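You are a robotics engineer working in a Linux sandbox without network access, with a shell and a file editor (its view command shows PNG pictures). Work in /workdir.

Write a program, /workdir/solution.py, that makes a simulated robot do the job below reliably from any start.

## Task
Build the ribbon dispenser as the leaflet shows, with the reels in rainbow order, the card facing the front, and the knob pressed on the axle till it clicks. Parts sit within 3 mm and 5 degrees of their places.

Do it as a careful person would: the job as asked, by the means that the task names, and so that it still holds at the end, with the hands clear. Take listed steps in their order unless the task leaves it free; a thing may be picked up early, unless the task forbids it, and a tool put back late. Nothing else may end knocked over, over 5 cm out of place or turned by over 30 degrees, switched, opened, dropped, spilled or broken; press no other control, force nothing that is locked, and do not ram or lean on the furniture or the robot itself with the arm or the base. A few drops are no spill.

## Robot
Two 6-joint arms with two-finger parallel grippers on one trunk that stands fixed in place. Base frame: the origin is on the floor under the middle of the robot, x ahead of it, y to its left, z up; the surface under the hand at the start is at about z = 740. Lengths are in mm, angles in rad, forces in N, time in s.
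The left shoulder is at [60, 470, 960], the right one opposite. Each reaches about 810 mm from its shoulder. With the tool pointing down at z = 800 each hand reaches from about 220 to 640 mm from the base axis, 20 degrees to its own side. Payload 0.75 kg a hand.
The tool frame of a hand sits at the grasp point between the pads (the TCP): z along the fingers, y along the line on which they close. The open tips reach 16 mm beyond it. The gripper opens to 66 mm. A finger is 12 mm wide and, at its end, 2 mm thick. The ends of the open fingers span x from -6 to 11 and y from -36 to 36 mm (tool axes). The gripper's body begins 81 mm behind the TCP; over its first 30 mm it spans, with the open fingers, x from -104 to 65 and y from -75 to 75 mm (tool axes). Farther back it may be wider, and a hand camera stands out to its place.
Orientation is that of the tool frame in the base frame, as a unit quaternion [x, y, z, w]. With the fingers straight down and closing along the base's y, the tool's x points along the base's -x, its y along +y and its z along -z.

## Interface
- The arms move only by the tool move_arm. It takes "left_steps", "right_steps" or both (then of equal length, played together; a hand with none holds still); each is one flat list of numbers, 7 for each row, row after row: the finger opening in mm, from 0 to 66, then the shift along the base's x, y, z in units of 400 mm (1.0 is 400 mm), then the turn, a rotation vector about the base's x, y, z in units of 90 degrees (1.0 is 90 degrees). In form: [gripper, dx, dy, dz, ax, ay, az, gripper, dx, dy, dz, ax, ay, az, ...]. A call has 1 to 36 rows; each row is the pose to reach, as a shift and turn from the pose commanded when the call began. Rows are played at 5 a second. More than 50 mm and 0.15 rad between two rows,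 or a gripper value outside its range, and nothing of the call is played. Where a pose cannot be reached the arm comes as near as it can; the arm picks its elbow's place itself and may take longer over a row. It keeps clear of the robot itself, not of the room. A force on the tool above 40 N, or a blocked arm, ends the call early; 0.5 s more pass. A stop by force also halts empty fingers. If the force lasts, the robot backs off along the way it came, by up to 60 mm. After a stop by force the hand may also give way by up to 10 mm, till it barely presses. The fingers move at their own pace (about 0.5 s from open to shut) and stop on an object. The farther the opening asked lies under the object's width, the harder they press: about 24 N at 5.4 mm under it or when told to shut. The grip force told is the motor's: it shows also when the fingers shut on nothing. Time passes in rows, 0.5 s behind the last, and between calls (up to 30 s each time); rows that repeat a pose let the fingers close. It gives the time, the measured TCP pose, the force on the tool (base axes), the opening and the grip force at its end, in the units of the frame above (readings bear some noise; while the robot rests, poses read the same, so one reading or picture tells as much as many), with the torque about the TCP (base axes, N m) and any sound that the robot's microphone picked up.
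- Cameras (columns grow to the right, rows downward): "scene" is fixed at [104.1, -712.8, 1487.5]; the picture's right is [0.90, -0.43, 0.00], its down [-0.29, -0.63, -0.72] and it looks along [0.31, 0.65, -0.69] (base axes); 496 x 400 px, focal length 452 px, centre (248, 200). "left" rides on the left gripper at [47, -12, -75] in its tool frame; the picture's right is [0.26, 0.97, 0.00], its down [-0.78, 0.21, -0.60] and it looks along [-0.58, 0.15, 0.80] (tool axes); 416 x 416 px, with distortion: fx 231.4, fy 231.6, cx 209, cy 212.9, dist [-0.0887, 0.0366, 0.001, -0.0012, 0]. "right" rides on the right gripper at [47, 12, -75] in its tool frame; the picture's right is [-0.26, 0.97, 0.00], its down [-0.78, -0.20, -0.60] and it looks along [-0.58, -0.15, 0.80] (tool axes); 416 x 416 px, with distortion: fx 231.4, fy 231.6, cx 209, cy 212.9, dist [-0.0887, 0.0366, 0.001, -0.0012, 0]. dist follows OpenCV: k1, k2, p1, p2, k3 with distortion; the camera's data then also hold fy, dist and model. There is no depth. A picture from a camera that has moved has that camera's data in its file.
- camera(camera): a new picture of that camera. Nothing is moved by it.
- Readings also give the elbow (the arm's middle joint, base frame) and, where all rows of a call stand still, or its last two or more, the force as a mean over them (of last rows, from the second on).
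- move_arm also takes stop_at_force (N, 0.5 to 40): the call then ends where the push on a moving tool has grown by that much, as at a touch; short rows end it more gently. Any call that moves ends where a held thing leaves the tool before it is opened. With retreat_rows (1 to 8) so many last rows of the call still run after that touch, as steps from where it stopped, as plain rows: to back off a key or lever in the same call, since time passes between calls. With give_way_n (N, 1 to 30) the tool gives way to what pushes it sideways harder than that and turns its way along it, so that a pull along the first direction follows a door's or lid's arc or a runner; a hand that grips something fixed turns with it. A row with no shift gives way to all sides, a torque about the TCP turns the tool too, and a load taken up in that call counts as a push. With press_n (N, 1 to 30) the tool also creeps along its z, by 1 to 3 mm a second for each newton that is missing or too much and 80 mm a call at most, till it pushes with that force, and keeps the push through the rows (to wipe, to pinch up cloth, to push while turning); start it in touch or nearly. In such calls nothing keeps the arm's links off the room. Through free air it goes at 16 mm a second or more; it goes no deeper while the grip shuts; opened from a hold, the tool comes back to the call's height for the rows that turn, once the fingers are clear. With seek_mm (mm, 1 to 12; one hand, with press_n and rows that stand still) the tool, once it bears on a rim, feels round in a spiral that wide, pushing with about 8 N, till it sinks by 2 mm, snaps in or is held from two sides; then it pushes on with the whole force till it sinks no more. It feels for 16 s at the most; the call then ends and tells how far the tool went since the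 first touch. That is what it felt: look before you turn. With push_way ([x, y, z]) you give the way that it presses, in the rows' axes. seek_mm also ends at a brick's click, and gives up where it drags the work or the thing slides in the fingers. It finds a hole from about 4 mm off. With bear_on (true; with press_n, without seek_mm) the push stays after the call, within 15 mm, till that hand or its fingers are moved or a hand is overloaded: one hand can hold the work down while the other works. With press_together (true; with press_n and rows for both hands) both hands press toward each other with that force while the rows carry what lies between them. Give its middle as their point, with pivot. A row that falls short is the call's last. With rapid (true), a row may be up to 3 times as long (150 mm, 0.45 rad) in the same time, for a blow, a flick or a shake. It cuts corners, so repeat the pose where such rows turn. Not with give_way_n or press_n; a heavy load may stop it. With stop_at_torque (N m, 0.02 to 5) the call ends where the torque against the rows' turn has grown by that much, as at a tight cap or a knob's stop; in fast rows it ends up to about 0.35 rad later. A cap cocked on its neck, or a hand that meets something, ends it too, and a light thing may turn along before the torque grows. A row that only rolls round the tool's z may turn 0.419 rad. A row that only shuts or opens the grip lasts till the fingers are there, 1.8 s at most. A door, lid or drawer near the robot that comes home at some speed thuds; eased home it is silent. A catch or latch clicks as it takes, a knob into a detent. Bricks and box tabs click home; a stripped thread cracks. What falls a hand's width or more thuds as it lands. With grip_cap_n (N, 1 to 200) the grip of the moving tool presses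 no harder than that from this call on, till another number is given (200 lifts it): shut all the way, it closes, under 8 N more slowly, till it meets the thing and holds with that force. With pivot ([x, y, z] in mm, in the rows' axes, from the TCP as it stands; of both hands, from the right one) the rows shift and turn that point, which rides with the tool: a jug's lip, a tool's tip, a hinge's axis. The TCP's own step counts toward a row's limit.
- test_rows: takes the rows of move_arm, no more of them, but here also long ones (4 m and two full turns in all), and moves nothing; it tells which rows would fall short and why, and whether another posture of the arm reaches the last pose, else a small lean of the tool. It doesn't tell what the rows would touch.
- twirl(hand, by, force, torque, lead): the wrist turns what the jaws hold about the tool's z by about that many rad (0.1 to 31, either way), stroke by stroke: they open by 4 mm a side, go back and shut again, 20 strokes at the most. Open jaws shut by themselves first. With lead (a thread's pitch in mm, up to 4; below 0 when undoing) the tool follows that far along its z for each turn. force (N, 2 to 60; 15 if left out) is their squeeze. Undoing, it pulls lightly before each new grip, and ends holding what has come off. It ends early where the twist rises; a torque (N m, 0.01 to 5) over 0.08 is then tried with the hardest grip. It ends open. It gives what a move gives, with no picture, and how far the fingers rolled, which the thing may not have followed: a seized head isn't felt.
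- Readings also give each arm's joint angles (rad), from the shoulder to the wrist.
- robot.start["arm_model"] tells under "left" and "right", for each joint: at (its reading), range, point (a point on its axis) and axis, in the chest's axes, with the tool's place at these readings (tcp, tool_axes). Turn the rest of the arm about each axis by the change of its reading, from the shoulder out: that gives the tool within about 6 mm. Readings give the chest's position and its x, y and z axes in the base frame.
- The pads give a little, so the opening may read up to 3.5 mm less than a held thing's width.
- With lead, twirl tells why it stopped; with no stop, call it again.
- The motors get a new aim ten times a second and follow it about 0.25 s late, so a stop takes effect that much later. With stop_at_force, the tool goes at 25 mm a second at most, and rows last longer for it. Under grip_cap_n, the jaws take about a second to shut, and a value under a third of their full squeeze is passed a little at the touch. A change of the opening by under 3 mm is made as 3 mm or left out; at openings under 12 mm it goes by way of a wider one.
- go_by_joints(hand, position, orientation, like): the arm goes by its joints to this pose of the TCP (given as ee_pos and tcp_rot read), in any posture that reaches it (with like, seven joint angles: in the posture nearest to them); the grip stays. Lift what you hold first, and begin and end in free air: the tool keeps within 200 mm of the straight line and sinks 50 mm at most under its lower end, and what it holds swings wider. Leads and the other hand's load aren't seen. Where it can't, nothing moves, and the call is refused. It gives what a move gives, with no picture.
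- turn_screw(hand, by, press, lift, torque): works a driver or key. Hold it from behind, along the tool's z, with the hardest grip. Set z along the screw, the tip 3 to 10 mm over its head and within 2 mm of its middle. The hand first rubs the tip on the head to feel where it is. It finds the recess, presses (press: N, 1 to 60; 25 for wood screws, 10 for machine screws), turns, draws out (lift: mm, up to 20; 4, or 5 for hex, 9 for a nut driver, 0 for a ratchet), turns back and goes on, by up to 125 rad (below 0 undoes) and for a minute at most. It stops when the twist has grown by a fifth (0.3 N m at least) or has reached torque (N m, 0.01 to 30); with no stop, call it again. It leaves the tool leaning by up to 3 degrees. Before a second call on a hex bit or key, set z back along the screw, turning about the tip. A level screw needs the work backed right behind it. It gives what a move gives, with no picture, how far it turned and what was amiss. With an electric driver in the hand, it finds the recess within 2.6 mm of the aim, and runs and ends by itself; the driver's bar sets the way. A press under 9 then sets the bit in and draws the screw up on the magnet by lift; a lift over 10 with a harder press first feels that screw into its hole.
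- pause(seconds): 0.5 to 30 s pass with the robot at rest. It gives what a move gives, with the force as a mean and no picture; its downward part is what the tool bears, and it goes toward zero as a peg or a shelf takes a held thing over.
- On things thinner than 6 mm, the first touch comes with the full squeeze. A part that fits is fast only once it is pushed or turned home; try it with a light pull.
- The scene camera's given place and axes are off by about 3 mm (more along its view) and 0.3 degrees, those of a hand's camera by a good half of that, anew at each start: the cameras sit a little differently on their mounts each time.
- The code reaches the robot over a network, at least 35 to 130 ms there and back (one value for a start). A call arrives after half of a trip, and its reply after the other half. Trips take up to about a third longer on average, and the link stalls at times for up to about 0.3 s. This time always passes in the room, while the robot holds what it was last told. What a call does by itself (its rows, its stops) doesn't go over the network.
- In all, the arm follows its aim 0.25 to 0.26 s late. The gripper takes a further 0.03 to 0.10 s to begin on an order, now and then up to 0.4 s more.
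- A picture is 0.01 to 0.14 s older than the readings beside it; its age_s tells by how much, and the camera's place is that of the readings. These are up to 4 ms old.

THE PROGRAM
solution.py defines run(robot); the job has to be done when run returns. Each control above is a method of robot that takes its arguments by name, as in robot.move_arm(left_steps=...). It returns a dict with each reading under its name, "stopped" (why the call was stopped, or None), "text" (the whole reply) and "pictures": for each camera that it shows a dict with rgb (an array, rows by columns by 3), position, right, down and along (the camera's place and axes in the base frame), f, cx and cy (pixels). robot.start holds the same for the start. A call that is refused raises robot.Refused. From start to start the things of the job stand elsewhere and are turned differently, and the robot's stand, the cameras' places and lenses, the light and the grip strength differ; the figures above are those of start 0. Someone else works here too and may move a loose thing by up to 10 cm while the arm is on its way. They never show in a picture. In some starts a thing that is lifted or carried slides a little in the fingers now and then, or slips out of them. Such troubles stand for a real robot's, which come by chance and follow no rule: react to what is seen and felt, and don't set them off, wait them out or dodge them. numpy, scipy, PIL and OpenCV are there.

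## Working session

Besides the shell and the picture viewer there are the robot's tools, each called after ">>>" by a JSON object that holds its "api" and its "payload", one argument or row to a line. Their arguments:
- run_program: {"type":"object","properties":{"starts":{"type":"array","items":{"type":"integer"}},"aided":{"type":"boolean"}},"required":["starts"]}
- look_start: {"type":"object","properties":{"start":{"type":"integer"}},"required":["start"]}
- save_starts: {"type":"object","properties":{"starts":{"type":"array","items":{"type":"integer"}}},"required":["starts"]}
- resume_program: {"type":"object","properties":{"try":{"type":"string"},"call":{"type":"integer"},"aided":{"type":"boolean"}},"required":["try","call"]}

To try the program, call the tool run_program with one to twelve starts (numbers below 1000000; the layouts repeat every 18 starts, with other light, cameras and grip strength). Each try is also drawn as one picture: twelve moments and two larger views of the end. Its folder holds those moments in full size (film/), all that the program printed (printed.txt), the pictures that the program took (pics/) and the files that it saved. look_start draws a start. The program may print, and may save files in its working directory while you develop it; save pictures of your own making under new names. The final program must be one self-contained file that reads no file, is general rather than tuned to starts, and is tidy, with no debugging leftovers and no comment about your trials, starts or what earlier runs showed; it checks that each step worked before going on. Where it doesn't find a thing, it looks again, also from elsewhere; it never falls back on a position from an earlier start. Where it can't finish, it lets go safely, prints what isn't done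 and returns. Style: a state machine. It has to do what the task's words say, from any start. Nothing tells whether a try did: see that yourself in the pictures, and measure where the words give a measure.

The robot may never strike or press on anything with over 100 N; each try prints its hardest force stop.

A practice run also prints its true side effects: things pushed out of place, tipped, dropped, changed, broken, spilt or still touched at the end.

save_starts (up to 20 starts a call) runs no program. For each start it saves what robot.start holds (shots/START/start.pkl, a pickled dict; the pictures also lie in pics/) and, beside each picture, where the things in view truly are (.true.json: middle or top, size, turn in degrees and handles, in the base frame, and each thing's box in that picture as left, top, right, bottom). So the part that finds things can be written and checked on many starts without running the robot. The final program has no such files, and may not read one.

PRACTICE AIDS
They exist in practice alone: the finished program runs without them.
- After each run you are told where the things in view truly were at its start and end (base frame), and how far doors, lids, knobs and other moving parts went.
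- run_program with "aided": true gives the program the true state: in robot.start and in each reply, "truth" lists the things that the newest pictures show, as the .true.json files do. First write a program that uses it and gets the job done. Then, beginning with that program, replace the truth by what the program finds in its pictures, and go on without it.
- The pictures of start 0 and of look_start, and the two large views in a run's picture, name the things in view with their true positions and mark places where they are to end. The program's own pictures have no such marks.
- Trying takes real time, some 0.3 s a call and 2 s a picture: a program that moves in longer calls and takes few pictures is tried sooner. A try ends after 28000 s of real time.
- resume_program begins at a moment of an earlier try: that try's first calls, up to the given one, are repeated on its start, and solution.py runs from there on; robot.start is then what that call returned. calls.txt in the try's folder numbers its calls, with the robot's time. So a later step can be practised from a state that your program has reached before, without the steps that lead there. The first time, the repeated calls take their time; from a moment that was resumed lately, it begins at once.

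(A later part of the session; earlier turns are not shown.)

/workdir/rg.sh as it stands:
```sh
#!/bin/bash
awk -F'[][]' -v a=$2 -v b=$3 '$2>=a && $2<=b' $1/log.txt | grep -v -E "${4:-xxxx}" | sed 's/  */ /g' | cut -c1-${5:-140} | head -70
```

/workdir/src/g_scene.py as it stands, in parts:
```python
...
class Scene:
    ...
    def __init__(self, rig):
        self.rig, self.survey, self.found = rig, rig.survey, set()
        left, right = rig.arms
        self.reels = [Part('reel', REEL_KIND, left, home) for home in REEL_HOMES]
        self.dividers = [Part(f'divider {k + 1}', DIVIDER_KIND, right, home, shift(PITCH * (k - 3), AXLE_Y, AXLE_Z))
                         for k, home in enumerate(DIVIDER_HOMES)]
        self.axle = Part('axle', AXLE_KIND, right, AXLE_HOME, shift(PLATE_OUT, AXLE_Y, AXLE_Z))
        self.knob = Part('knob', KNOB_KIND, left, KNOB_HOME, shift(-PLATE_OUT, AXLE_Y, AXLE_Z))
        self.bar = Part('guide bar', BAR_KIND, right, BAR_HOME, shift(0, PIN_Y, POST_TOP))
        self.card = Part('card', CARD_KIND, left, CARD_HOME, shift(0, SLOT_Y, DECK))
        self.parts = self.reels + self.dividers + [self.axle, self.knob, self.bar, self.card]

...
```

```bash
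cd /workdir && cat src/b_shapes.py
```

```text
# ---------------------------------------------------------------- edge models

class Solid:
    """A convex body, lofted through rings of points."""

    def __init__(self, rings, smooth=False, drawn=True):
        rings = np.array(rings, float)
        m, n, _ = rings.shape
        self.corners = rings.reshape(-1, 3)
        faces = [range(n), range((m - 1) * n, m * n)]
        faces += [[a * n + i, a * n + (i + 1) % n, (a + 1) * n + (i + 1) % n, (a + 1) * n + i]
                  for a in range(m - 1) for i in range(n)]
        planes = []
        for face in faces:
            p = self.corners[list(face)]
            middle = p.mean(0)
            normal = unit(np.cross(p - middle, np.roll(p, -1, 0) - middle).sum(0))
            normal *= np.sign(normal @ (middle - self.corners.mean(0)))
            planes.append(np.r_[normal, normal @ middle])
        self.planes = np.array(planes)
        normals = self.planes[:, :3]
        walls = normals[2:].reshape(m - 1, n, 3)
        self.edges = []
        for a in range(m if drawn else 0):
            for i in range(n):
                self.edges.append((rings[a, i], rings[a, (i + 1) % n], walls[a - 1, i] if a else normals[0],
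                                   walls[a, i] if a < m - 1 else normals[1], False))
                if a < m - 1:
                    self.edges.append((rings[a, i], rings[a + 1, i], walls[a, i - 1], walls[a, i], smooth))


def ring(profile, axis, at):
    return np.insert(np.array(profile, float), axis, at, axis=1)


def rectangle(a0, a1, b0, b1):
    return [(a0, b0), (a1, b0), (a1, b1), (a0, b1)]


def circle(a, b, radius, n=32):
    angles = np.arange(n) * 2 * np.pi / n
    return np.c_[np.cos(angles), np.sin(angles)] * radius * (1 + 3.3 / n ** 2) + (a, b)


def mirrored(half, middle=0.0):
    return [(middle + a, b) for a, b in half] + [(middle - a, b) for a, b in half[::-1]]


def prism(profile, axis, low, high, drawn=True):
    return Solid([ring(profile, axis, low), ring(profile, axis, high)], drawn=drawn)


def box(x0, x1, y0, y1, z0, z1):
    return prism(rectangle(x0, x1, y0, y1), 2, z0, z1)


def block(x, y, half_x, half_y, z0, z1):
    return box(x - half_x, x + half_x, y - half_y, y + half_y, z0, z1)


def lathe(steps, axis=0, centre=(0, 0), n=32, drawn=True):
    return Solid([ring(circle(*centre, radius, n), axis, at) for at, radius in steps], True, drawn)


def marking(loop, normal):
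    """The edges of a loop that is drawn on a face."""
    return [(a, b, normal, normal, False) for a, b in zip(loop, np.roll(loop, -1, 0))]


class Shape:
    """Points along the edges of a rigid thing, with the bodies that can hide them."""

    def __init__(self, solids, markings=(), step=2.0, above=-np.inf):
        rows = []
        for a, b, face1, face2, smooth in [e for s in solids for e in s.edges] + [e for m in markings for e in m]:
            n = max(1, round(norm(b - a) / step))
            rows += [np.r_[a + (b - a) * (k + 0.5) / n, unit(b - a), face1, face2, smooth] for k in range(n)]
        rows = np.array([row for row in rows if row[2] > above])
        self.points, self.along, self.face1, self.face2 = (rows[:, k:k + 3] for k in (0, 3, 6, 9))
        self.smooth = rows[:, 12] > 0
        self.planes = np.vstack([s.planes for s in solids]).astype(np.float32)
        self.first_plane = np.cumsum([0] + [len(s.planes) for s in solids[:-1]])
        corners = np.vstack([s.corners for s in solids])
        self.low, self.high = corners.min(0), corners.max(0)
        self.middle, self.radius = (self.low + self.high) / 2, norm(self.high - self.low) / 2
        self.corners = np.array(np.meshgrid(*zip(self.low, self.high))).reshape(3, -1).T

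    def hides(self, eye, points, skin):
        """Which points lie behind the shape, shrunk by skin, as seen from the eye."""
        rays = points - eye
        near = norm(np.cross(rays, self.middle - eye), axis=1) < (self.radius + 2) * norm(rays, axis=1)
        slope = rays[near].astype(np.float32) @ self.planes[:, :3].T
        slope[np.abs(slope) < 1e-6] = 1e-6
        cut = (self.planes[:, 3] - skin - self.planes[:, :3] @ eye).astype(np.float32) / slope
        enter = np.maximum.reduceat(np.where(slope < 0, cut, 0), self.first_plane, axis=1)
        leave = np.minimum.reduceat(np.where(slope > 0, cut, 1), self.first_plane, axis=1)
        near[near] = (np.maximum(enter, 0) < np.minimum(leave, 1)).any(1)
        return near

    def distance(self, points):
        """How far each point lies outside the shape, at least."""
        return np.maximum.reduceat(points @ self.planes[:, :3].T - self.planes[:, 3], self.first_plane, axis=1).min(1)


# The stand's x runs along the axle to the right, its y to the back; its origin is under its middle.
AXLE_Y, AXLE_Z, DECK, PLATE_IN, PLATE_OUT, PLATE_TOP = 21.0, 38.7, 13.7, 95.3, 105.3, 69.7
PITCH, PIN_X, PIN_Y, POST_TOP, SLOT_Y = 25.0, 100.0, -25.0, 27.5, -47.0
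PLATE_WIDTH, STAND_FEET, MAT_TOP = 60.0, 1.5, 7.0


def stand_shape():
    solids = [block(0, 0, 107.6, 54.6, 0, DECK), block(0, SLOT_Y, 31.4, 4.3, DECK, 20.8)]
    markings = [marking(ring(rectangle(-29.3, 29.3, SLOT_Y - 2.1, SLOT_Y + 2.1), 2, 20.8), Z)]
    plate = mirrored([(30, DECK), (30, 49.5), (25, 61.6), (12, PLATE_TOP)], AXLE_Y)
    hole = circle(AXLE_Y, AXLE_Z, 4.5, 12)
    for s in (-1, 1):
        solids += [prism(plate, 0, s * PLATE_IN, s * PLATE_OUT),
                   block(0, AXLE_Y + s * 20.7, PLATE_IN, 2.15, DECK, 20.5),
                   block(s * PIN_X, PIN_Y, 5.9, 5.9, DECK, POST_TOP),
                   lathe([(POST_TOP, 2.4), (35.7, 2.4), (38.7, 1.5)], 2, (s * PIN_X, PIN_Y), 12)]
        markings += [marking(ring(hole, 0, s * PLATE_IN), -s * X), marking(ring(hole, 0, s * PLATE_OUT), s * X)]
        for x in np.arange(-3, 4) * PITCH + s * 3.3:
            rib = [(x - 1.5, DECK), (x + 1.5, DECK), (x + 1.5, 22.2), (x, 24.7), (x - 1.5, 22.2)]
            solids.append(prism(rib, 1, AXLE_Y - 18.55, AXLE_Y + 18.55))
    return Shape(solids, markings)


def reel_shape():
    solids = [lathe([(-6, 24), (6, 24)], drawn=False)] + [lathe([(s * 5.95, 25), (s * 7.05, 25)]) for s in (-1, 1)]
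    return Shape(solids, [marking(ring(circle(0, 0, radius, 24), 0, s * 7.05), s * X)
                          for radius in (19, 11, 7.9) for s in (-1, 1)])


def divider_shape(above=-np.inf):
    tab, body = [(17.8, -25), (17.8, -14)], [(26, -14), (26, 16.8), (14.7, 36.7), (7.4, 45)]
    return Shape([prism(mirrored(tab + body), 0, -1.5, 1.5), prism(mirrored(body), 0, -1.5, 1.5, drawn=False)],
                 [marking(ring(circle(0, 0, 5.8, 16), 0, s * 1.5), s * X) for s in (-1, 1)], above=above)


AXLE_LENGTH, TAB_CORNER = 224.0, np.array([0, 17.8, -25])
STAND, REEL, DIVIDER, CROWN = stand_shape(), reel_shape(), divider_shape(), divider_shape(above=20)
AXLE = Shape([lathe([(-AXLE_LENGTH, 1.4), (2.4 - AXLE_LENGTH, 3.8), (0, 3.8)]), lathe([(0, 10.9), (15.6, 10.9), (18, 8.2)])])
KNOB = Shape([lathe([(-20, 8.4), (-17.5, 11), (0, 11)])], [marking(ring(circle(0, 0, 4.4, 12), 0, 0), X)])
BAR = Shape([block(0, 0, 106, 6, 0, 8)], [marking(ring(circle(s * PIN_X, 0, 3, 12), 2, 8), Z) for s in (-1, 1)])
CARD = Shape([block(0, 0, 27.5, 1, 0, 28)], [marking(ring(rectangle(-25.5, 25.5, 24, 26.1), 1, -1), -Y)])

# Each mat has the axes of a stand that faces the robot.  The homes are where the parts lie on it.
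REEL_HOMES = [shift(x, y, 32) for y in (-47.5, 47.5) for x in (-90, -30, 30, 90)]
DIVIDER_HOMES = [shift(38 * k, 0, 32) for k in range(-3, 4)]
KNOB_HOME, CARD_HOME = shift(75, -132.8, 18.1), shift(-60.6, -133.5, MAT_TOP)
AXLE_HOME, BAR_HOME = shift(103, -90.6, 23.2), shift(0, -165, 15.9)
LEFT_MAT = Shape([box(-144.9, 134.8, -178.4, 101.3, 0, MAT_TOP), block(-60.6, -133.5, 31.4, 4, MAT_TOP, 15.9)]
                 + [block(65, -132.8 + s * 11, 6.8, 1.5, MAT_TOP, 10.1) for s in (-1, 1)]
                 + [block(*home[:2, 3], 10.8, 22, MAT_TOP, 14) for home in REEL_HOMES], step=3)
RIGHT_MAT = Shape([box(-139.8, 139.8, -229.8, 49.8, 0, MAT_TOP)]
                  + [block(*home[:2, 3], 4.65, 21.5, MAT_TOP, 15.9) for home in DIVIDER_HOMES]
                  + [block(x, -90.6, 4, 7.1, MAT_TOP, 24.3) for x in (-69.8, 60)]
                  + [block(x, -165, 3.9, 11.9, MAT_TOP, 15.9) for x in (-60, 60)], step=3)
TRUNK = Shape([box(-100, TRUNK_FRONT, -450, 450, 600, TRUNK_TOP)], step=500)

CAMERA_MOUNT = {1: motion([-0.5442, -0.4186, 1.2641, 44.2, -12.5, -91.1]),
                -1: motion([-0.4484, -0.5827, 1.7593, 44.2, 12.5, -91.1])}
FINGER_EDGES = np.array([[[-3.28, -0.45, 3.56], [-25.56, 5.76, -57.97]], [[2.05, -0.25, 5.93], [-4.71, -0.14, 4.88]],
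                         [[4.16, -0.03, 4.96], [12.55, 18.22, -36.81]], [[-0.4, 1.67, -14.93], [-16.18, 6.0, -59.04]]])
FINGER_BARS = [[(2.7, 6), (-4.9, 5.5), (-11.3, -12.5), (7.2, -12.5)], [(-2.3, -11.5), (-11.3, -11.5), (-29.3, -66.5), (-19.3, -66.5)],
               [(7.2, -11.5), (-3.8, -11.5), (4.7, -53.5), (13.7, -45.5)],
               [(13.7, -44.5), (4.7, -52.5), (12.7, -70.5), (27.7, -66.5), (25.7, -54.5)],
               [(-29.3, -62.5), (20.7, -62.5), (20.7, -74.5), (-41.3, -84.5)]]


def finger_edges(opening):
    """Points on the fingers' outlines, and the edges' directions there."""
    points, along = [], []
    for s in (-1, 1):
        for a, b in (FINGER_EDGES + Y * opening / 2) * (1, s, 1):
            n = round(norm(b - a) / 2)
            points += [a + (b - a) * (k + 0.5) / n for k in range(n)]
            along += [unit(b - a)] * n
    return np.array(points), np.array(along)


def finger_bodies(opening):
    """The fingers as convex clouds of points."""
    share = np.linspace(0, 1, 6)[:, None, None]
    for s in (-1, 1):
        for bar in FINGER_BARS:
            corners = np.array([(x, s * (opening / 2 + y), z) for x, z in bar for y in (0.15 - 0.1 * z, 3.3 - 0.42 * z)])
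            yield (corners * share + np.roll(corners, 2, 0) * (1 - share)).reshape(-1, 3)




def swept_by_hand(T, opening):
    """Balls that cover the way of a hand along its own line, up to just short of T."""
    fingers = np.vstack([cloud[::2] for cloud in finger_bodies(opening)])
    balls = np.r_[np.c_[fingers, np.zeros(len(fingers))], HAND_BALLS[HAND_BALLS[:, 2] < -90]]
    balls = np.vstack([balls - (0, 0, back, 0) for back in (3, 12, 25)])
    return apply(T, balls[:, :3]), balls[:, 3]
```

```bash
cd /workdir && cat src/f_plan.py | sed -n 1,140p; for d in runs/044_start* runs/037_start*; do echo "$d $(grep -E 'guide bar' $d/log.txt | grep -E 'GATE|DOWN|SEATED' | sed 's/guide bar//; s/  */ /g' | cut -d']' -f2- | tr '\n' ' ' | cut -c1-200)"; done
```

```text
# ---------------------------------------------------------------- where hands can reach

Grip = namedtuple('Grip', 'hold width tilt')    # the tilt is None if the part can't be put in with this grip


def hold_at(position, heading, tilt, back=0.0):
    """The hand's pose in a thing's frame, with its tips so far back from a position.  Angles are in degrees."""
    return shift(*position) @ hand_turn(heading * DEG, tilt * DEG) @ shift(z=-back)


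def leaning(side, angle=9.0, clear=2.3):
    """A divider's pose in its seat when it stands on one corner of its tab, so far clear of that end of the slot."""
    return shift(y=-clear * side) @ about(TAB_CORNER * (1, side, 1), X * -angle * DEG * side)


@dataclass
class Kind:
    """How the parts of one kind are handled."""
    shape: Shape
    width: float                    # between the fingers
    lift: float                     # how high it is carried over its place
    holds: dict                     # poses of the hand on it by tilt, the preferred tilt first
    mishaps: tuple                  # poses, from its seat, in which it may come to rest if it does not go in
    gate: float = 13.0              # the height over its seat where it begins to go in
    play: tuple = (1.2, 2.5)        # how far its bottom may be off there, along the stand's x and y
    slack: float = 6.0              # how far the fingers open to let it go
    drops: bool = False             # the fingers don't fit beside its seat, so it is let go at the gate
    spins: bool = False             # it is round about its x
    flips: bool = False             # it looks the same after half a turn about its z
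    rolls: bool = False             # it may be put down with another tilt than it was taken with
    stations: tuple = (0,)          # where it has to go along its x, from its seat
    spares: tuple = ()              # other grips, for when it has fallen over

    @property
    def hold(self):
        return next(iter(self.holds.values()))[0]

    def like(self, T, other):
        """Of the poses that look the same as T, the one that is turned most like the other."""
        poses = [T, T @ turn(Z * np.pi)][:1 + self.flips]
        if self.spins:
            turns = [inv(P) @ other for P in poses]
            poses = [P @ turn(X * np.arctan2(R[2, 1] - R[1, 2], R[1, 1] + R[2, 2])) for P, R in zip(poses, turns)]
        return min(poses, key=lambda P: norm(difference(P, other)[:3]))

    def ease(self, side, T, hold, stations=(0,)):
        """The least margin of a hold on a part at T, lifted too, and at the stations along its x."""
        return np.min([margin(side, raised(T @ shift(x) @ hold, up)) for x in stations for up in (0, self.lift)], 0)

    def takes(self, side, T):
        """The grips with which a part can be taken from T, each with its cost."""
        ranked = [(rank, Grip(hold, self.width, tilt), self.ease(side, T, hold))
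                  for rank, (tilt, holds) in enumerate(self.holds.items()) for hold in holds]
        return [(rank - min(ease, 20) / 4, grip) for rank, grip, ease in ranked if ease > -8]

    def puts(self, tilts):
        """The holds with which a part can be put down that was taken with one of the tilts, each with its rank."""
        return [(rank, hold) for rank, (tilt, holds) in enumerate(self.holds.items()) for hold in holds
                if self.rolls or tilt in tilts]

    def best_put(self, side, seat, tilt):
        """The cost of putting a part in that was taken with a tilt, and the hold for it."""
        return min(((rank - min(self.ease(side, seat, hold, self.stations), 20) / 2, hold) for rank, hold in self.puts([tilt])),
                   key=lambda entry: entry[0])

    def grips(self):
        """All grips on a part that lies anyhow."""
        tilts = list(self.holds)[:1 if self.rolls else None]
        grips = [Grip(hold, self.width, tilt) for tilt in tilts for hold in self.holds[tilt]] + list(self.spares)
        return [grip._replace(hold=turn(X * angle * DEG) @ grip.hold)
                for grip in grips for angle in range(0, 360, 15 if self.spins else 360)]


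def holds(position, headings, tilts, back=0.0):
    return {tilt: [hold_at(position, heading, tilt, back) for heading in headings] for tilt in tilts}


def spares(position, headings, tilts, back, width):
    return tuple(Grip(hold_at(position, heading, tilt, back), width, None) for heading in headings for tilt in tilts)


REEL_RIMS = spares((0, 0, 0), (0, 180), range(60, 121, 15), -1, 51.5)
DIVIDER_RIMS = spares((0, 0, 2), (0, 180), range(-120, 121, 15), 3.5, 53.5)
DIVIDER_TABS = spares((0, 0, -13), (90, -90), (140, 180, 220), 0, 3)
REEL_KIND = Kind(REEL, 14.1, 75, holds((0, 0, 0), (90, -90), (10, 20, 0, 30, -10, 40, -20), 16), (shift(z=9),),
                 spins=True, flips=True, rolls=True, spares=REEL_RIMS)
END_REEL_KIND = Kind(REEL, 14.1, 75, holds((0, 0, 0), (90, -90), (0, 10, 20, -10, 30, -20), 16), (shift(z=9),),
                     20, (0.7, 2.5), drops=True, spins=True, flips=True, rolls=True, spares=REEL_RIMS)
DIVIDER_KIND = Kind(DIVIDER, 3, 85, holds((0, 0, 29), (90, -90), (10, 15, 5, 20, 0, 25, 30, -10, 35, 40, -20)),
                    (shift(z=8), leaning(1, 11, 1.5), leaning(-1, 11, 1.5)), 14, (1.2, 2.0), flips=True,
                    spares=DIVIDER_RIMS + DIVIDER_TABS)
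AXLE_KIND = Kind(AXLE, 21.8, 30, holds((7, 0, -5), (180,), (25, 30, 20, 35, 40)), (shift(12),),
                 slack=14, spins=True, stations=(0, 255))
KNOB_KIND = Kind(KNOB, 22, 30, holds((-9.5, 0, -1), (0,), (40, 35, 30, 25, 20)), (shift(-7),),
                 slack=14, spins=True, stations=(0, -40))
BAR_KIND = Kind(BAR, 12, 65, holds((0, 0, 1.5), (180, 0), (10, 20, 0, 30)),
                (shift(z=11), *(about(X * s * PIN_X, Y * s * 0.055) for s in (-1, 1))), 15, (0.9, 1.1), 5, flips=True)
CARD_KIND = Kind(CARD, 2, 70, holds((-4, 0, 15), (0,), (10, 20, 0, 30, 35)),
                 tuple(about(X * s * 27.5, Y * s * 0.13) for s in (-1, 1)), 11, (1.3, 0.8), 13)
BACKINGS, AXLE_PUSHES, KNOB_PUSHES = ([Grip(hold_at(position, heading, tilt), width, tilt) for tilt in KNOB_KIND.holds]
                                      for position, heading, width in (((9.5, 0, -3), 180, AXLE_KIND.width),
                                                                       ((30, 0, 2), 180, 0), ((-32, 0, 2), 0, 0)))


def clearance(A, a, B, b):
    """How far apart the outlines of two shapes lie on the table."""
    gaps = []
    for T, inner, outer in ((inv(A) @ B, b, a), (inv(B) @ A, a, b)):
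        corners = T[..., :2, :3] @ inner.corners.T + T[..., :2, 3:]
        gaps.append(np.maximum(corners.min(-1) - outer.high[:2], outer.low[:2] - corners.max(-1)).max(-1))
    return np.maximum(*gaps)


class Floor:
    """The free part of the table between the mats, where the stand may go."""

    def __init__(self, left_mat, right_mat):
        self.mats = (left_mat, LEFT_MAT), (right_mat, RIGHT_MAT)
        self.front = min(apply(T, shape.corners)[:, 0].min() for T, shape in self.mats)
        self.back = left_mat[0, 3] + 140

    def room(self, stands):
        xs = stands[..., 0, :3] @ STAND.corners.T + stands[..., 0, 3:]
        return np.min([xs.min(-1) - self.front, self.back - xs.max(-1)]
                      + [clearance(stands, STAND, T, shape) - 12 for T, shape in self.mats], 0)

    def sample(self, count):
        sides = [T[1, 3] for T, _ in self.mats]
        states = RANDOM.uniform([self.front + 55, sides[1] + 200, -np.pi], [self.front + 230, sides[0] - 200, np.pi], (count, 3))
        return states[self.room(flat_pose(*states.T, HEIGHTS['stand'])) > 0]


PLATE_HOLDS = [hold_at((end * 100.3, AXLE_Y, 40), 90 + 90 * end, tilt) for end in (-1, 1) for tilt in (-15, 0, 15, 30)]


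def plan_drag(floor, stand, steps, sides):
    """The arm's side, its hold and the way for a drag towards a pose that suits as many of the next steps as can be.

    A step gives its margin for each of many poses of the stand.
    """
runs/044_start43  GATE [-1.4 -1. 16. ]  GATE [ 0.5 0.5 14.7]  DOWN [0.3 0.1 0.4]  SEATED left [[99 78 53 55]] 
runs/044_start44  GATE [-0.5 0.4 16.3]  DOWN [0.7 0.4 0.3]  SEATED left [[51 11 48 11]]  SEATED right [[96 40 39 39]] 
runs/044_start45  GATE [-0. -1.5 14. ]  GATE [-0.9 0. 14.1]  DOWN [-0.2 0.3 0.1]  SEATED left [[98 46 54 52]] 
runs/044_start46  GATE [ 0.1 -0.2 13.1]  DOWN [-0.5 0.4 0.6]  SEATED left [[96 76 52 53]] 
runs/044_start47  GATE [-0. 0.2 15.3]  DOWN [-0.2 -0.4 0.3]  SEATED left [[56 36 49 46]]  SEATED right [[98 42 53 59]] 
runs/044_start48 
runs/044_start49  GATE [-0.5 -0.8 15.2]  DOWN [-0. -0. -0.]  SEATED left [[70 25 54 22]] 
runs/044_start50  GATE [-0.5 -0.6 13.8]  DOWN [0.2 0.4 0.2]  SEATED left [[98 66 52 50]] 
runs/044_start51  GATE [ 1.7 -2. 12.5]  GATE [ 0.1 -0.7 13. ]  DOWN [-3.9 -1.5 2.2]  SEATED left [[44 35 38 32]]  SEATED right [[53 55 46 43]]  SEATED right [[23 42 29 23]]  SEATED right [[25 39 36 34]] 
runs/044_start52  GATE [ 0.7 -1. 13.9]  GATE [-0.9 0.6 14.3]  GATE [-0.9 0.6 14. ]  DOWN [-0.9 -0.1 1.9]  SEATED left [[87 36 38 33]] 
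runs/044_start53  GATE [ 0.3 0.6 16.2]  DOWN [-1.2 0.7 0.4]  SEATED left [[99 77 43 44]] 
runs/044_start54  GATE [-0.2 -1.4 14.3]  GATE [ 0.5 0.2 13.5]  GATE [ 0.4 0.2 14.4]  GATE [-0.1 0.1 16. ]  GATE [ 2.1 -0.5 12.5]  GATE [-1.1 0.9 13.9]  GATE [-0.8 0.7 13.5]  GATE [-0.9 -0.1 16.3]  GATE [-0.8 -0.1 15.8
runs/037_start31  GATE [ 0.4 0.4 15.5]  DOWN [ 0.1 -0.4 0.5]  SEATED left [[97 53 47 46]] 
runs/037_start32  GATE [-0.3 -0.9 13.7]  GATE [-0.2 -1.6 11.8]  GATE [ 0.7 -0.6 11. ]  DOWN [0.1 0.8 0. ]  SEATED left [[95 39 40 42]] 
runs/037_start33  GATE [ 0.8 -0.3 13.9]  DOWN [-0.5 3.3 2.6]  SEATED left [[99 73 54 51]] 
runs/037_start34 
runs/037_start35  GATE [ 0.9 -2.2 12.4]  GATE [ 1.2 -1.7 11.8]  GATE [-1.1 0.4 11.6]  GATE [-0.9 0.3 11.2]  DOWN [ 0.3 -0.3 0. ]  SEATED left [[98 80 47 47]] 
runs/037_start36 
runs/037_start37  GATE [ 2.4 0. 13.7]  GATE [ 2.3 0.2 13.2]  GATE [ 0.9 -1. 12.2]  GATE [ 0.8 -0.8 11.7]  DOWN [-1. 0.9 0.6]  SEATED left [[99 73 58 59]] 
runs/037_start38  GATE [ 0.1 -0.6 14.3]  DOWN [-0.3 0.3 0. ]  SEATED left [[55 21 60 22]]  SEATED right [[99 57 54 51]] 
runs/037_start39  GATE [ 0. -0.8 15.6]  DOWN [0.4 0.2 0.3]  SEATED left [[99 69 53 53]] 
runs/037_start40  GATE [-0.6 -0.1 15.1]  DOWN [0.7 0.6 0.5]  SEATED left [[98 74 55 46]] 
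runs/037_start41  GATE [-0. 0.7 16.6]  GATE [ 0.2 0.5 16.2]  DOWN [-0.8 1.8 2.6]  SEATED left [[94 70 44 45]] 
runs/037_start42  GATE [-0.2 -0.3 14.8]  DOWN [-0.6 0.8 0.4]  SEATED left [[99 81 45 50]] 
```

```bash
cd /workdir && ./rg.sh runs/044_start51 1345 1400 "xxxx" 170 | cut -c1-170 | head -70
```

```text
[1345] glide right by [-0.9 0.2 -4.8] err [-1. -0.6 -1.4] r[-0.2 0.2 -0. ] lead [1.1 1.3 2.4] F [0.1 0.2 3.9] w 31.6
[1346] glide right by [ 1. 0.6 -3.2] err [-1.2 -0.2 -1.5] r[-0.2 0.2 -0.2] lead [1.7 1.1 3.1] F [-0.1 0.1 3.8] w 31.6
[1347] grip right 0 -> 10.9 31.9 hand moved [ 0.5 0. -0.3] r[ 0. -0.2 0. ]
[1348] glide right by [ 0. 0. 10.] err [ 0. -1.2 -0.9] r[-0.2 -0.3 -0. ] lead [ 5.9 3.1 15.2] F [ 8.2 1.5 -6.9] w 10.9
[1349] glide right by [-0. 1.2 15.9] err [-0.8 -0.9 -1.5] r[-0.3 -0.1 -0. ] lead [ 6.2 3.4 16.3] F [ 6.7 0.4 -6.4] w 10.9
[1350] glide right by [ 0.8 0.9 41.5] err [-4.1 1.3 -2.8] r[0.1 0.9 0.1] lead [ 8.2 1.5 18.8] F [-1.6 0. -7.1] w 10.9
[1352] fit BAR score 0.82 n 97 moved [-0. -0. -0.5] r[ 0. -0.3 -0.1] sd [1.1 0.1 0.5] r[0.3 0.5 0.2] 0.02s
[1352] ===== choose guide bar t=1607 real 1223
[1352] ===== put guide bar t=1607 real 1223
[1353] travel right [444.4 52. 834.2] margin 25 err [ -4.4 -2.5 -10.1] r[-1.2 0.8 0. ]
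[1354] travel left [300. 136.6 911.3] margin 26 err [-0.1 3. -0. ] r[-0. -0.1 0.4]
[1356] fit STAND score 0.87 n 532 moved [0.5 0.1 0.4] r[ 0.1 -0. 0.4] sd [0.4 0.5 0.4] r[0.1 0.1 0.2] 0.08s
[1356] fit BAR score 0.65 n 261 moved [-0.7 -0. 0.4] r[ 0.1 -0.2 -0. ] sd [3.6 0.6 0.3] r[0.6 0.3 0.6] 0.20s
[1358] fit STAND score 0.98 n 195 moved [ 0.2 -0. 0. ] r[-0. -0. -0.2] sd [0.4 0.1 0.4] r[0.1 0.1 0.1] 0.05s
[1358] fit STAND score 0.87 n 524 moved [0.1 0.4 0.5] r[ 0.1 -0. 0.1] sd [0.3 0.4 0.3] r[0.1 0.1 0.1] 0.10s
[1358] fit BAR score 0.85 n 99 moved [ 0. 0. -0.3] r[ 0. 0.1 -0. ] sd [0.7 0.1 0.4] r[0.3 0.4 0.1] 0.02s
[1358] fit BAR score 0.67 n 256 moved [0.1 0.1 0.3] r[ 0.1 -0.1 0. ] sd [0.8 0.6 0.3] r[0.6 0.3 0.6] 0.14s
[1359] glide right by [ 3.7 0.3 -2.7] err [1.3 2.9 2.4] r[ 0.6 -0.3 -0.1] lead [ 3. -0.6 7.7] F [4.1 4.2 2. ] w 10.9
[1360] glide right by [-1.3 -2.9 -7.2] err [1.7 1.8 4.9] r[ 0.5 -0.3 0. ] lead [ 2.1 -0.7 4.1] F [1.9 2. 3.1] w 10.9
[1361] glide right by [ -1.7 -1.8 -12.1] err [ 0.9 -1. 1.5] r[ 0.2 -0.2 0.2] lead [2.1 1.1 4.8] F [2. 2.6 3.8] w 10.9
[1364] fit STAND score 0.96 n 199 moved [ 0.1 0. -0.1] r[-0. -0. -0.1] sd [0.3 0.1 0.4] r[0.1 0.1 0.1] 0.05s
[1364] fit STAND score 0.82 n 541 moved [-0.1 -0.1 -0.1] r[-0. -0. 0.1] sd [0.3 0.4 0.3] r[0.1 0.1 0.2] 0.11s
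[1364] fit BAR score 0.87 n 97 moved [-0. 0. -0.3] r[ 0. 0.2 -0. ] sd [0.7 0.1 0.3] r[0.3 0.4 0.1] 0.02s
[1364] fit BAR score 0.76 n 256 moved [-0. -0.1 -0. ] r[ 0.2 -0.2 0.1] sd [0.9 0.6 0.3] r[0.6 0.3 0.6] 0.15s
[1365] glide right by [-0.8 1.2 -5.5] err [-0.1 -3.4 -4.1] r[-0.5 0.5 -0.1] lead [2.4 4.1 9.3] F [-10.9 -11. 1.1] w 10.9
[1366] glide right by [ 0.1 3.4 -1.4] err [ 0.2 -2.6 -3.2] r[-0.6 0.4 -0.3] lead [ 2.1 4.9 10.4] F [-10.6 -10.9 2.6] w 10.9
[1367] glide right by [-0.2 2.6 -2.3] err [ 2.6 -0.4 0.9] r[-0. -0.2 -0.3] lead [-0.1 3.9 7.8] F [-2.3 -4.3 2.2] w 10.9
[1370] fit STAND score 0.92 n 211 moved [ 0.2 0.2 -0.2] r[-0. -0. -0.] sd [0.3 0.1 0.3] r[0.1 0.1 0.1] 0.05s
[1370] fit STAND score 0.83 n 544 moved [-0.4 -0. -0. ] r[0. 0. 0.1] sd [0.3 0.4 0.3] r[0.1 0.1 0.2] 0.09s
[1370] fit BAR score 0.84 n 97 moved [-0. 0. 0.] r[ 0. 0. -0.1] sd [0.7 0.1 0.4] r[0.3 0.4 0.1] 0.03s
[1370] fit BAR score 0.75 n 255 moved [-0.1 -0.1 -0. ] r[ 0.1 -0.1 0.1] sd [0.8 0.6 0.4] r[0.6 0.4 0.6] 0.15s
[1371] glide right by [-2.4 0.2 -2.7] err [0.4 0.7 0.5] r[ 0.4 -0.1 0. ] lead [0.9 3.1 7.8] F [ 0. -0.3 2.2] w 10.9
[1372] glide right by [-0.4 -0.7 -3.2] err [0.8 0.2 1.1] r[ 0.3 -0.3 -0.1] lead [0.5 3.4 7. ] F [3.9 3.5 3. ] w 10.9
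[1373] glide right by [-0.8 -0.2 -3.8] err [1.1 0.2 2.1] r[ 0.4 -0.5 -0.2] lead [-0.1 3.4 5.5] F [3. 2.7 1.9] w 10.9
[1374] glide right by [-1.1 -0.2 -4.8] err [-2.2 -1.4 -2.5] r[-0.6 0.2 0.4] lead [2.6 4.7 9.1] F [-10.1 -12.6 1. ] w 10.9
[1374] GATE guide bar [ 1.7 -2. 12.5]
[1375] glide right by [2.2 1.4 0.9] err [-0.7 -0. -0.5] r[-0. 0.4 -0.1] lead [2. 4.1 8.3] F [-6.9 -8.2 2.2] w 10.9
[1375] GATE guide bar [ 0.1 -0.7 13. ]
[1376] glide right by [ 0.7 0. -2.9] err [-1. -0.2 1.7] r[-0.3 -0.1 -0.1] lead [2.7 4.2 6.3] F [ -8.4 -11. 3.7] w 10.9
[1377] glide right by [ 1. 0.2 -4.6] err [-0.6 0.3 0.2] r[-0.2 0. -0.2] lead [2.8 3.7 7.1] F [-10.7 -11.4 5.1] w 10.9
[1378] glide right by [ 0.6 -0.3 -3.1] err [-1.5 2.2 1.3] r[0.6 0.2 0.4] lead [3.9 1.8 5.9] F [-8. -7.5 5.3] w 10.9
[1379] glide right by [ 1.5 -2.2 -4.2] err [-0.9 3.8 3.9] r[ 0.7 -0.4 0.5] lead [ 4.1 -0.5 2.8] F [-4.2 -2.3 6.9] w 10.9
[1379] SWEEP 5 [-3.7 -1.4 5.3]
[1380] SWEPT [-3.7 -1.1 2.6]
[1381] glide right by [ 0.6 -3.8 -2. ] err [-0.9 3.8 1.9] r[ 0.3 -0.4 0.2] lead [ 4.1 -0.6 4.8] F [-0.6 1.4 5. ] w 10.9
[1382] glide right by [ 0.9 -3.8 -3.9] err [-1. 4. 3.7] r[ 0.4 -0.4 0.3] lead [ 4.6 -2.5 2.1] F [-1.9 0.4 6.6] w 10.9
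[1382] DOWN guide bar [-3.9 -1.5 2.2]
[1382] ===== let_go guide bar t=1639 real 1248
[1383] grip right 15.9 -> 15.7 0.1 hand moved [-2.8 1.4 0.9] r[-0. 0.3 0.2]
[1384] glide right by [ 0. 0. 10.] err [ -2.8 -3. -12. ] r[-0.7 0.8 0. ] lead [ 8.9 7.3 36.1] F [-4.1 -2.2 -4. ] w 15.7
[1385] glide right by [ 2.8 3. 61.8] err [ 0.7 -2.3 -9.2] r[-0.6 0.2 0.4] lead [ 5.2 6.2 40.7] F [-1.4 -0.3 -6. ] w 15.7
[1386] glide right by [ 0. 0. 50.] err [-0.4 0.3 2.7] r[ 0.3 -0. -0.3] lead [ 3.5 3.6 38.1] F [-2.4 -2.6 -4.7] w 66.1
[1386] ===== confirm guide bar t=1646 real 1252
[1388] fit STAND score 0.84 n 399 moved [-0.3 0.5 0.1] r[ 0. -0. 0.7] sd [0.4 0.5 0.4] r[0.1 0.1 0.2] 0.07s
[1388] SEATED guide bar left [[44 35 38 32]]
[1389] travel left [260. 400. 990.] margin 86 err [-2.4 -0.9 -7.7] r[0.6 1.4 0.1]
[1391] travel right [308.2 -50.9 913.7] margin 11 err [ 0.7 -1.4 -18.3] r[-1.8 0.7 -0.6]
[1393] fit STAND score 0.90 n 482 moved [-0. -0.2 -0.2] r[-0. -0. -0.2] sd [0.3 0.4 0.4] r[0.1 0.1 0.2] 0.08s
[1393] SEATED guide bar right [[53 55 46 43]]
[1394] travel right [371.3 -0.5 983.4] margin 42 err [-3.1 -1.3 -9.8] r[-1. 0.6 -0. ]
[1396] fit STAND score 0.94 n 537 moved [0. 0.7 0. ] r[ 0. -0. -0.1] sd [0.3 0.2 0.4] r[0.1 0.1 0.1] 0.09s
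[1396] SEATED guide bar right [[23 42 29 23]]
[1397] travel right [360.2 20.2 983.4] margin 22 err [ -0.7 -2.2 -10.1] r[-1. 0.9 0. ]
[1399] fit STAND score 0.94 n 589 moved [ 0.4 -0. -0.2] r[-0. -0. -0.] sd [0.3 0.2 0.4] r[0.1 0.1 0.1] 0.09s
[1399] SEATED guide bar right [[25 39 36 34]]
[1399] TROUBLE the guide bar does not sit right
[1399] ===== recover guide bar t=1663 real 1259
[1400] travel left [260. 400. 990.] margin 86 err [-1.4 0.2 -5.4] r[ 0.4 1.2 -0.1]
```

```bash
cd /workdir && cat src/e_arm.py; ls runs/044_start51 runs/044_start51/pics | head -20; ls runs/044_start51/pics | wc -l
```

```text
# ---------------------------------------------------------------- the arms

WIDE, FREE_AIR, NO_LOAD = 66.0, 880.0, np.zeros((0, 3))
DETOURS = [(-70, 70, 30), (-100, 0, 30), (0, 110, 30), (70, 90, 30), (-100, 160, 60), (-150, 60, 60), (0, 220, 60)]


def offset(A, B):
    """The turn and the shift from A to B, in the base's axes."""
    return np.r_[rotation_vector(B @ inv(A)), B[:3, 3] - A[:3, 3]]


def moved(T, d):
    return pose(turn(d[:3])[:3, :3] @ T[:3, :3], T[:3, 3] + d[3:])


def raised(T, height):
    return shift(z=height) @ T


def swayed(hand, point, way, line=Z):
    """The hand's pose when it has swung a point across a line about the wrist, which is the nimblest joint."""
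    wrist = apply(hand @ inv(TCP_TO_TIPS), -Z * WRIST_TO_TCP)
    return about(wrist, np.cross(way, line) / ((wrist - point) @ line)) @ hand


def steps_between(A, B, step, turning=0.12):
    d = offset(A, B)
    n = int(max(norm(d[3:]) / step, norm(d[:3]) / turning)) + 1
    return [moved(A, d * k / n) for k in range(1, n + 1)]


class Rig:
    """The robot with its two arms."""

    def __init__(self, robot):
        self.robot, self.survey, self.reply, self.settled, self.clicks = robot, Survey(), robot.start, False, 0
        self.left, self.right = self.arms = Arm(self, 'left', 1), Arm(self, 'right', -1)

    def note(self, reply, settled=False):
        self.reply, self.settled = reply, settled
        self.clicks += any(sound in str(reply.get('heard')) for sound in ('snap', 'click'))
        for arm in self.arms:
            arm.note(reply)

    def settle(self):
        """Lets the soft joints come to rest, so that the readings hold for the next pictures."""
        if not self.settled:
            self.note(self.robot.pause(seconds=0.5), True)

    def play(self, paths, **options):
        """Plays equally long lists of commanded poses, one for each arm that moves.  False if it was cut short."""
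        for first in range(0, len(next(iter(paths.values()))), 36):
            rows = {arm.name + '_steps': arm.rows(path[first:first + 36]) for arm, path in paths.items()}
            self.note(self.robot.move_arm(**rows, **options))
            whole = not self.reply['stopped']
            for arm, path in paths.items():
                arm.command = path[first:first + 36][-1] if whole else arm.reading
                if whole and f'{arm.name} hand out of reach' in self.reply['text']:
                    arm.command = forward(arm.side, inverse(arm.side, arm.reading)[0] + arm.lead)
            if not whole:
                return False
        return True


class Arm:
    """An arm.  Goals are true poses of the finger tips; the reading and the command are the robot's own."""

    def __init__(self, rig, name, side):
        self.rig, self.name, self.side = rig, name, side
        self.note(rig.robot.start)
        self.command, self.lead, self.opening, self.load = self.reading, np.zeros(6), WIDE, NO_LOAD
        self.mount, self.mount_cov = CAMERA_MOUNT[side], spread(0.25, [1.5, 1.5, 4])

    def note(self, reply):
        self.reading = pose(Rotation.from_quat(reply[self.name + '_tcp_rot']).as_matrix(), reply[self.name + '_ee_pos'])
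        self.width, self.force = reply[self.name + '_grip_width'], np.array(reply[self.name + '_wrist_force'])

    @property
    def hand(self):
        return self.rig.survey.hand(self, self.reading)

    @property
    def empty(self):
        return self.width < 0.25

    @property
    def other(self):
        return self.rig.right if self is self.rig.left else self.rig.left

    @property
    def camera(self):
        return self.hand @ self.mount

    def rows(self, path):
        d = np.array([offset(self.command, T) for T in path])
        return np.c_[np.full(len(d), self.opening), d[:, 3:] / 400, d[:, :3] / (np.pi / 2)].ravel().tolist()

    def play(self, path, **options):
        return self.rig.play({self: path}, **options)

    def grip(self, opening, rows=3):
        self.opening, self.load = opening, NO_LOAD
        self.play([self.command] * rows)

    def pinch(self, width, name):
        """Shuts the fingers on a thing of that width.  The pads give a little."""
        self.grip(0, 4)
        if self.empty or not width - 3.6 < self.width < width:
            raise Trouble(f'the {name} was missed')

    def restate(self):
        """Gives the command as a pose, since rows count from a pose that the robot does not tell."""
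        reply = self.rig.robot.go_by_joints(hand=self.name, position=self.command[:3, 3].tolist(),
                                            orientation=Rotation.from_matrix(self.command[:3, :3]).as_quat().tolist())
        self.rig.note(reply)
        self.learn(1)

    def leg(self, start, end):
        """The commands from a pose to another by the joints.  Between the ends, hand and load keep high over the table."""
        def outline(T):
            return apply(T @ TCP_TO_TIPS, np.r_[self.load, [Y * WIDE / 2, -Y * WIDE / 2]])

        a, b = inverse(self.side, start)[0], inverse(self.side, end)[0]
        path, ends = [start], [outline(start), outline(end)]
        for share in np.linspace(0, 1, 121)[1:]:
            T = forward(self.side, a + (b - a) * share)
            points = outline(T)
            floor = min(FREE_AIR, *(P[:, 2].min() + 1.5 * norm((points - P)[:, :2], axis=1).max() for P in ends))
            T[2, 3] += max(floor - points[:, 2].min(), 0)
            d = offset(path[-1], T)
            if norm(d[3:]) > 28 or norm(d[:3]) > 0.09 or share == 1:
                path += steps_between(path[-1], T, 45, 0.14)
        return path[1:]

    def way_to(self, goal):
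        """The commands that lead to a goal clear of the other arm, directly or round it; None if there are none."""
        start, end = self.command, self.rig.survey.reading(self, goal)
        for detour in [None] + [shift(x, y * self.side, z) @ T for x, y, z in DETOURS for T in (end, start)]:
            if detour is None or margin(self.side, detour @ TCP_TO_TIPS) > 0:
                path = self.leg(start, end) if detour is None else self.leg(start, detour) + self.leg(detour, end)
                gaps = apart(self.side, np.array([start] + path) @ TCP_TO_TIPS, self.other.reading @ TCP_TO_TIPS)
                if gaps.min() > min(30, gaps[0] - 6, max(gaps[-1] - 6, 10)):
                    return path
        return None

    def travel(self, goal):
        """Goes through free air."""
        path = self.way_to(goal)
        if path is None:
            raise Trouble(f'the {self.name} arm does not get past the other')
        whole = self.play(path + path[-1:])
        self.learn(1)
        if not whole:
            raise Trouble(f'the {self.name} arm was stopped on its way')

    def aim(self, goal):
        """The command that brings the hand to the goal, given how far the joints have trailed of late.

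        The shoulder has much friction, so where it has to turn back its lead is changed over at once.
        """
        now, end = (inverse(self.side, T)[0] for T in (self.reading, self.rig.survey.reading(self, goal)))
        if end[1] > now[1] + 0.004 and self.lead[1] < -0.02:
            self.lead[1] = -0.01
        elif end[1] < now[1] - 0.008 and self.lead[1] > -0.026 and norm(offset(self.hand, goal)[3:]) > 6:
            self.lead[1] = -0.034
        return forward(self.side, np.clip(end + self.lead, JOINT_LOW, JOINT_HIGH))

    def learn(self, share):
        self.lead += share * (inverse(self.side, self.command)[0] - inverse(self.side, self.reading)[0] - self.lead)

    def glide(self, goal, step=12.0, **options):
        """Goes along a straight line.  After a short move much of the miss is chance, and counts for less."""
        length = norm(offset(self.hand, goal)[3:])
        path = steps_between(self.command, self.aim(goal), step, 0.07)
        whole = self.play(path + path[-1:], **options)
        self.learn(min(0.35 + length / 40, 1) if whole else 1)
        if not whole:
            raise Trouble(f'the {self.name} arm was stopped')

    def lower(self, goal, height, step=3.5, slant=np.zeros(3)):
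        """Goes down to a height over the goal in short steps, since the joints are most exact while they keep moving.

        The way leans by the slant.  False if the hand is held up.
        """
        now, lead = self.hand[2, 3] - goal[2, 3], None
        for level in np.linspace(now, height, max(int(np.ceil((now - height) / step)), 0) + 1)[1:]:
            level = min(level, now)
            self.glide(shift(*(Z * level + slant * (level - height))) @ goal)
            before, now = now, self.hand[2, 3] - goal[2, 3]
            if lead is None or now - level < 2 or before - now > 2.5:
                lead = self.lead.copy()
            elif now - level > 3.5 and before - now < 1.2:
                self.lead = lead
                return False
        return True

    def rock(self, goal, point, sways):
        """Aims at a goal, and from there swings a point aside by each of the sways."""
        aim = self.aim(goal)
        self.play([swayed(aim @ TCP_TO_TIPS, point, sway) @ inv(TCP_TO_TIPS) for sway in sways])

    def rise(self, *heights):
        start = self.hand
        for height in heights:
            self.glide(raised(start, height))

    def look(self):
        self.rig.settle()
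        picture = Picture(self.rig.robot.camera(camera=self.name)['pictures'][self.name])
        self.rig.survey.new_picture(self)
        if self.opening == WIDE and self.mount_cov[5, 5] > 0.01:
            self.find_fingers(picture)
        picture.block(apply(inv(self.mount), cloud) for cloud in finger_bodies(self.width))
        return picture

    def find_fingers(self, picture):
        """Refines the camera's place on the hand by the outlines of the open fingers."""
        edges, prior = Edges(*finger_edges(self.width)), inv(self.mount)
        starts = scattered(prior, self.mount_cov * 2, 4000)
        starts = starts[np.argsort(-picture.rate(edges, starts, 2))[:400:40]]
        fit = max((picture.fit(lambda T: edges, prior, self.mount_cov, start, (4, 3, 2, 2)) for start in starts),
                  key=lambda fit: fit.score)
        if fit.score > 0.72:
            self.mount, self.mount_cov = inv(fit.pose), fit.cov
runs/044_start51:
calls.txt
ck
film
film.png
log.txt
ov
pics
printed.txt
rec.pkl
solution.py

runs/044_start51/pics:
000_left.json
000_left.png
000_right.json
000_right.png
000_scene.json
000_scene.png
008_left.json
628
```

```bash
cd /workdir && ls runs/044_start51/pics | grep -E "^13[6-9].*png|^14[0-3].*png" | tr '\n' ' '; cat mont.py | head -20; P=runs/044_start51/pics; python3 mont.py tmp/m.png 3 0.55 6 $P/1369_*.png $P/1370_*.png $P/1388_*.png $P/1393_*.png $P/1396_*.png $P/1399_*.png
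```

```text
1360_left.png 1361_right.png 1390_right.png 1395_left.png 1401_right.png 1404_right.png 1417_right.png 1421_left.png 1422_right.png 1423_left.png 1428_right.png 1429_left.png 1434_right.png 1435_left.png import sys, numpy as np, cv2, glob
from PIL import Image
def mont(files,out,cols=3,scale=1.5,rot=False):
    ims=[]
    for f in files:
        im=np.array(Image.open(f).convert('RGB'))
        if rot: im=im[::-1,::-1].copy()
        im=cv2.resize(im,None,fx=scale,fy=scale,interpolation=cv2.INTER_CUBIC)
        cv2.putText(im,f.split('/')[-1][:-4],(5,18),0,0.6,(255,0,255),2)
        ims.append(im)
    h=max(i.shape[0] for i in ims); w=max(i.shape[1] for i in ims)
    rows=-(-len(ims)//cols)
    M=np.zeros((rows*h,cols*w,3),np.uint8)
    for k,im in enumerate(ims): M[k//cols*h:k//cols*h+im.shape[0],k%cols*w:k%cols*w+im.shape[1]]=im
    Image.fromarray(M).save(out)
if __name__=='__main__':
    mont(sys.argv[5:],sys.argv[1],int(sys.argv[2]),float(sys.argv[3]),sys.argv[4]=='r')Traceback (most recent call last):
  File "/workdir/mont.py", line 17, in <module>
    mont(sys.argv[5:],sys.argv[1],int(sys.argv[2]),float(sys.argv[3]),sys.argv[4]=='r')
    ~~~~^^^^^^^^^^^^^^^^^^^^^^^^^^^^^^^^^^^^^^^^^^^^^^^^^^^^^^^^^^^^^^^^^^^^^^^^^^^^^^^
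  File "/workdir/mont.py", line 6, in mont
    im=np.array(Image.open(f).convert('RGB'))
                ~~~~~~~~~~^^^
    fp = builtins.open(filename, "rb")
FileNotFoundError: [Errno 2] No such file or directory: 'runs/044_start51/pics/1369_*.png'
```

```bash
cd /workdir && ls runs/044_start51/ov | tail -30 | tr '\n' ' '; echo; ls runs/044_start51/pics | grep png | sort -n | tail -45 | tr '\n' ' '; echo; grep -n -E "^ *(138[0-9]|139[0-9])" runs/044_start51/calls.txt | cut -c1-80 | head -20; sed -n 1,60p dev.py
```

```text
1424_512_STAND.jpg 1424_513_BAR.jpg 1443_514_STAND.jpg 1448_515_LEFT_MAT.jpg 1453_516_RIGHT_MAT.jpg 1458_517_STAND.jpg 1458_518_BAR.jpg 1461_519_STAND.jpg 1461_520_BAR.jpg 1480_521_STAND.jpg 1485_522_LEFT_MAT.jpg 1490_523_RIGHT_MAT.jpg 1495_524_STAND.jpg 1495_525_BAR.jpg 1498_526_STAND.jpg 1498_527_BAR.jpg 1515_528_STAND.jpg 1520_529_LEFT_MAT.jpg 1525_530_RIGHT_MAT.jpg 1530_531_STAND.jpg 1530_532_BAR.jpg 1533_533_STAND.jpg 1533_534_BAR.jpg 1552_535_STAND.jpg 1557_536_LEFT_MAT.jpg 1562_537_RIGHT_MAT.jpg 1567_538_STAND.jpg 1567_539_BAR.jpg 1570_540_STAND.jpg 1570_541_BAR.jpg 
1351_left.png 1352_right.png 1360_left.png 1361_right.png 1390_right.png 1395_left.png 1401_right.png 1404_right.png 1417_right.png 1421_left.png 1422_right.png 1423_left.png 1428_right.png 1429_left.png 1434_right.png 1435_left.png 1453_left.png 1458_right.png 1461_right.png 1464_right.png 1472_left.png 1477_left.png 1482_right.png 1487_right.png 1490_right.png 1509_left.png 1514_left.png 1519_right.png 1524_right.png 1527_right.png 1547_left.png 1552_left.png 1557_right.png 1562_right.png 1565_right.png 1582_left.png 1587_left.png 1592_right.png 1597_right.png 1600_right.png 1620_left.png 1625_left.png 1630_right.png 1635_right.png 1638_right.png 
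1380:1380 1637.3 s move_arm
1381:1381 1638.3 s move_arm
1382:1382 1639.2 s move_arm
1383:1383 1641.0 s move_arm
1384:1384 1642.4 s move_arm
1385:1385 1644.2 s move_arm
1386:1386 1646.0 s move_arm
1387:1387 1647.0 s pause
1388:1388 1647.1 s camera
1389:1389 1651.3 s move_arm
1390:1390 1652.0 s go_by_joints
1391:1391 1655.4 s move_arm
1392:1392 1656.5 s pause
1393:1393 1656.5 s camera
1394:1394 1659.5 s move_arm
1395:1395 1660.6 s pause
1396:1396 1660.6 s camera
1397:1397 1662.2 s move_arm
1398:1398 1663.3 s pause
1399:1399 1663.3 s camera


# ================================================================ DEV ONLY
import os, sys, time, pickle, types, traceback
np.set_printoptions(suppress=True, linewidth=220, precision=1)
_mod = types.ModuleType('sol'); sys.modules['sol'] = _mod
for _k, _v in list(globals().items()):
    if isinstance(_v, type) and _v.__module__ == __name__ or _k in ('Edges', 'Fit', 'Grip'):
        _v.__module__ = 'sol'; setattr(_mod, _k, _v)
_SHAPES = {k: v for k, v in globals().items() if isinstance(v, (Shape, Kind))}
class DEV:
    calls = 0; log = None; rec = []; n = 0; t = 0; truth = {}; overlay = True
def log(*a):
    if DEV.log is None: DEV.log = open('log.txt', 'w')
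    print('[%d]' % DEV.calls, *a, file=DEV.log, flush=True)
def show(T):
    return '%s r%s' % (np.round(T[:3, 3], 1), np.round(rotation_vector(T) / DEG, 1))
def showd(d):
    return '%s r%s' % (np.round(d[3:], 1), np.round(d[:3] / DEG, 1))
class Spy:
    def __init__(s, robot):
        s.r = robot; s.start = robot.start; s.Refused = robot.Refused
    def __getattr__(s, name):
        def call(**k):
            DEV.calls += 1
            r = getattr(s.r, name)(**k)
            q = dict(r); q['pictures'] = {c: {a: b for a, b in p.items() if a != 'rgb'} for c, p in r.get('pictures', {}).items()}
            DEV.rec.append((DEV.calls, name, k, q)); DEV.t = r.get('t', DEV.t)
            for th in r.get('truth') or []: DEV.truth.setdefault(th['name'], {})[0] = th
            extra = [l for l in r['text'].split('\n') if not l.startswith(('t:', 'left_', 'right_', 'chest', 'left joints', 'right joints', 'stops so far'))]
            if name != 'camera' and (extra or r['stopped']): log('REPLY', name, (r['stopped'] or '')[:100], '|', ' / '.join(l for l in extra if not l.startswith('stopped'))[:400])
            return r
        return call
class _P(pickle.Pickler):
    def persistent_id(s, o):
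        if isinstance(o, Spy): return 'robot'
        if isinstance(o, (Shape, Kind)): return [k for k, v in _SHAPES.items() if v is o][0]
class _U(pickle.Unpickler):
    def persistent_load(s, k): return DEV.robot if k == 'robot' else _SHAPES[k]
def checkpoint(job, tag):
    os.makedirs('ck', exist_ok=True)
    with open('ck/%d.pkl' % DEV.calls, 'wb') as f: _P(f).dump(job)
    log('=====', tag, 't=%.0f' % DEV.t, 'real %.0f' % (time.time() - DEV.t0))
def overlay(picture, members, others, T, tag):
    if not DEV.overlay: return
    os.makedirs('ov', exist_ok=True); S = 2
    im = cv2.resize((255 * (picture.image / 255) ** 0.7).astype(np.uint8), None, fx=S, fy=S, interpolation=cv2.INTER_CUBIC)
    e = picture.visible(members, T, others)
    if len(e.points):
        off, st, w, J = picture.measure(e, T, 2)
        for p, ok in zip(picture.project(apply(T, e.points)), (np.abs(off) < 1) & (st > 1)):
            cv2.circle(im, tuple(int(v) for v in np.rint(((p + .5) * S - .5) * 8)), 8, (0, 255, 0) if ok else (255, 0, 0), -1, 16, 3)
    DEV.n += 1
    cv2.imwrite('ov/%04d_%d_%s.jpg' % (DEV.calls, DEV.n, tag.replace(' ', '')), im[::-1, ::-1, ::-1], [1, 88])
_match = match
def match(picture, members, others, prior, cov, least):
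    t = time.time(); fit = _match(picture, members, others, prior, cov, least)
    tag = [k for k, v in _SHAPES.items() if v is members[0][0]][0]
    log('  fit', tag, 'score %.2f n %d' % (fit.score, fit.count), 'moved', showd(difference(prior, fit.pose)), 'sd', showd(np.sqrt(np.diag(fit.cov))), '%.2fs' % (time.time() - t))
    overlay(picture, members, others, fit.pose, tag)
```

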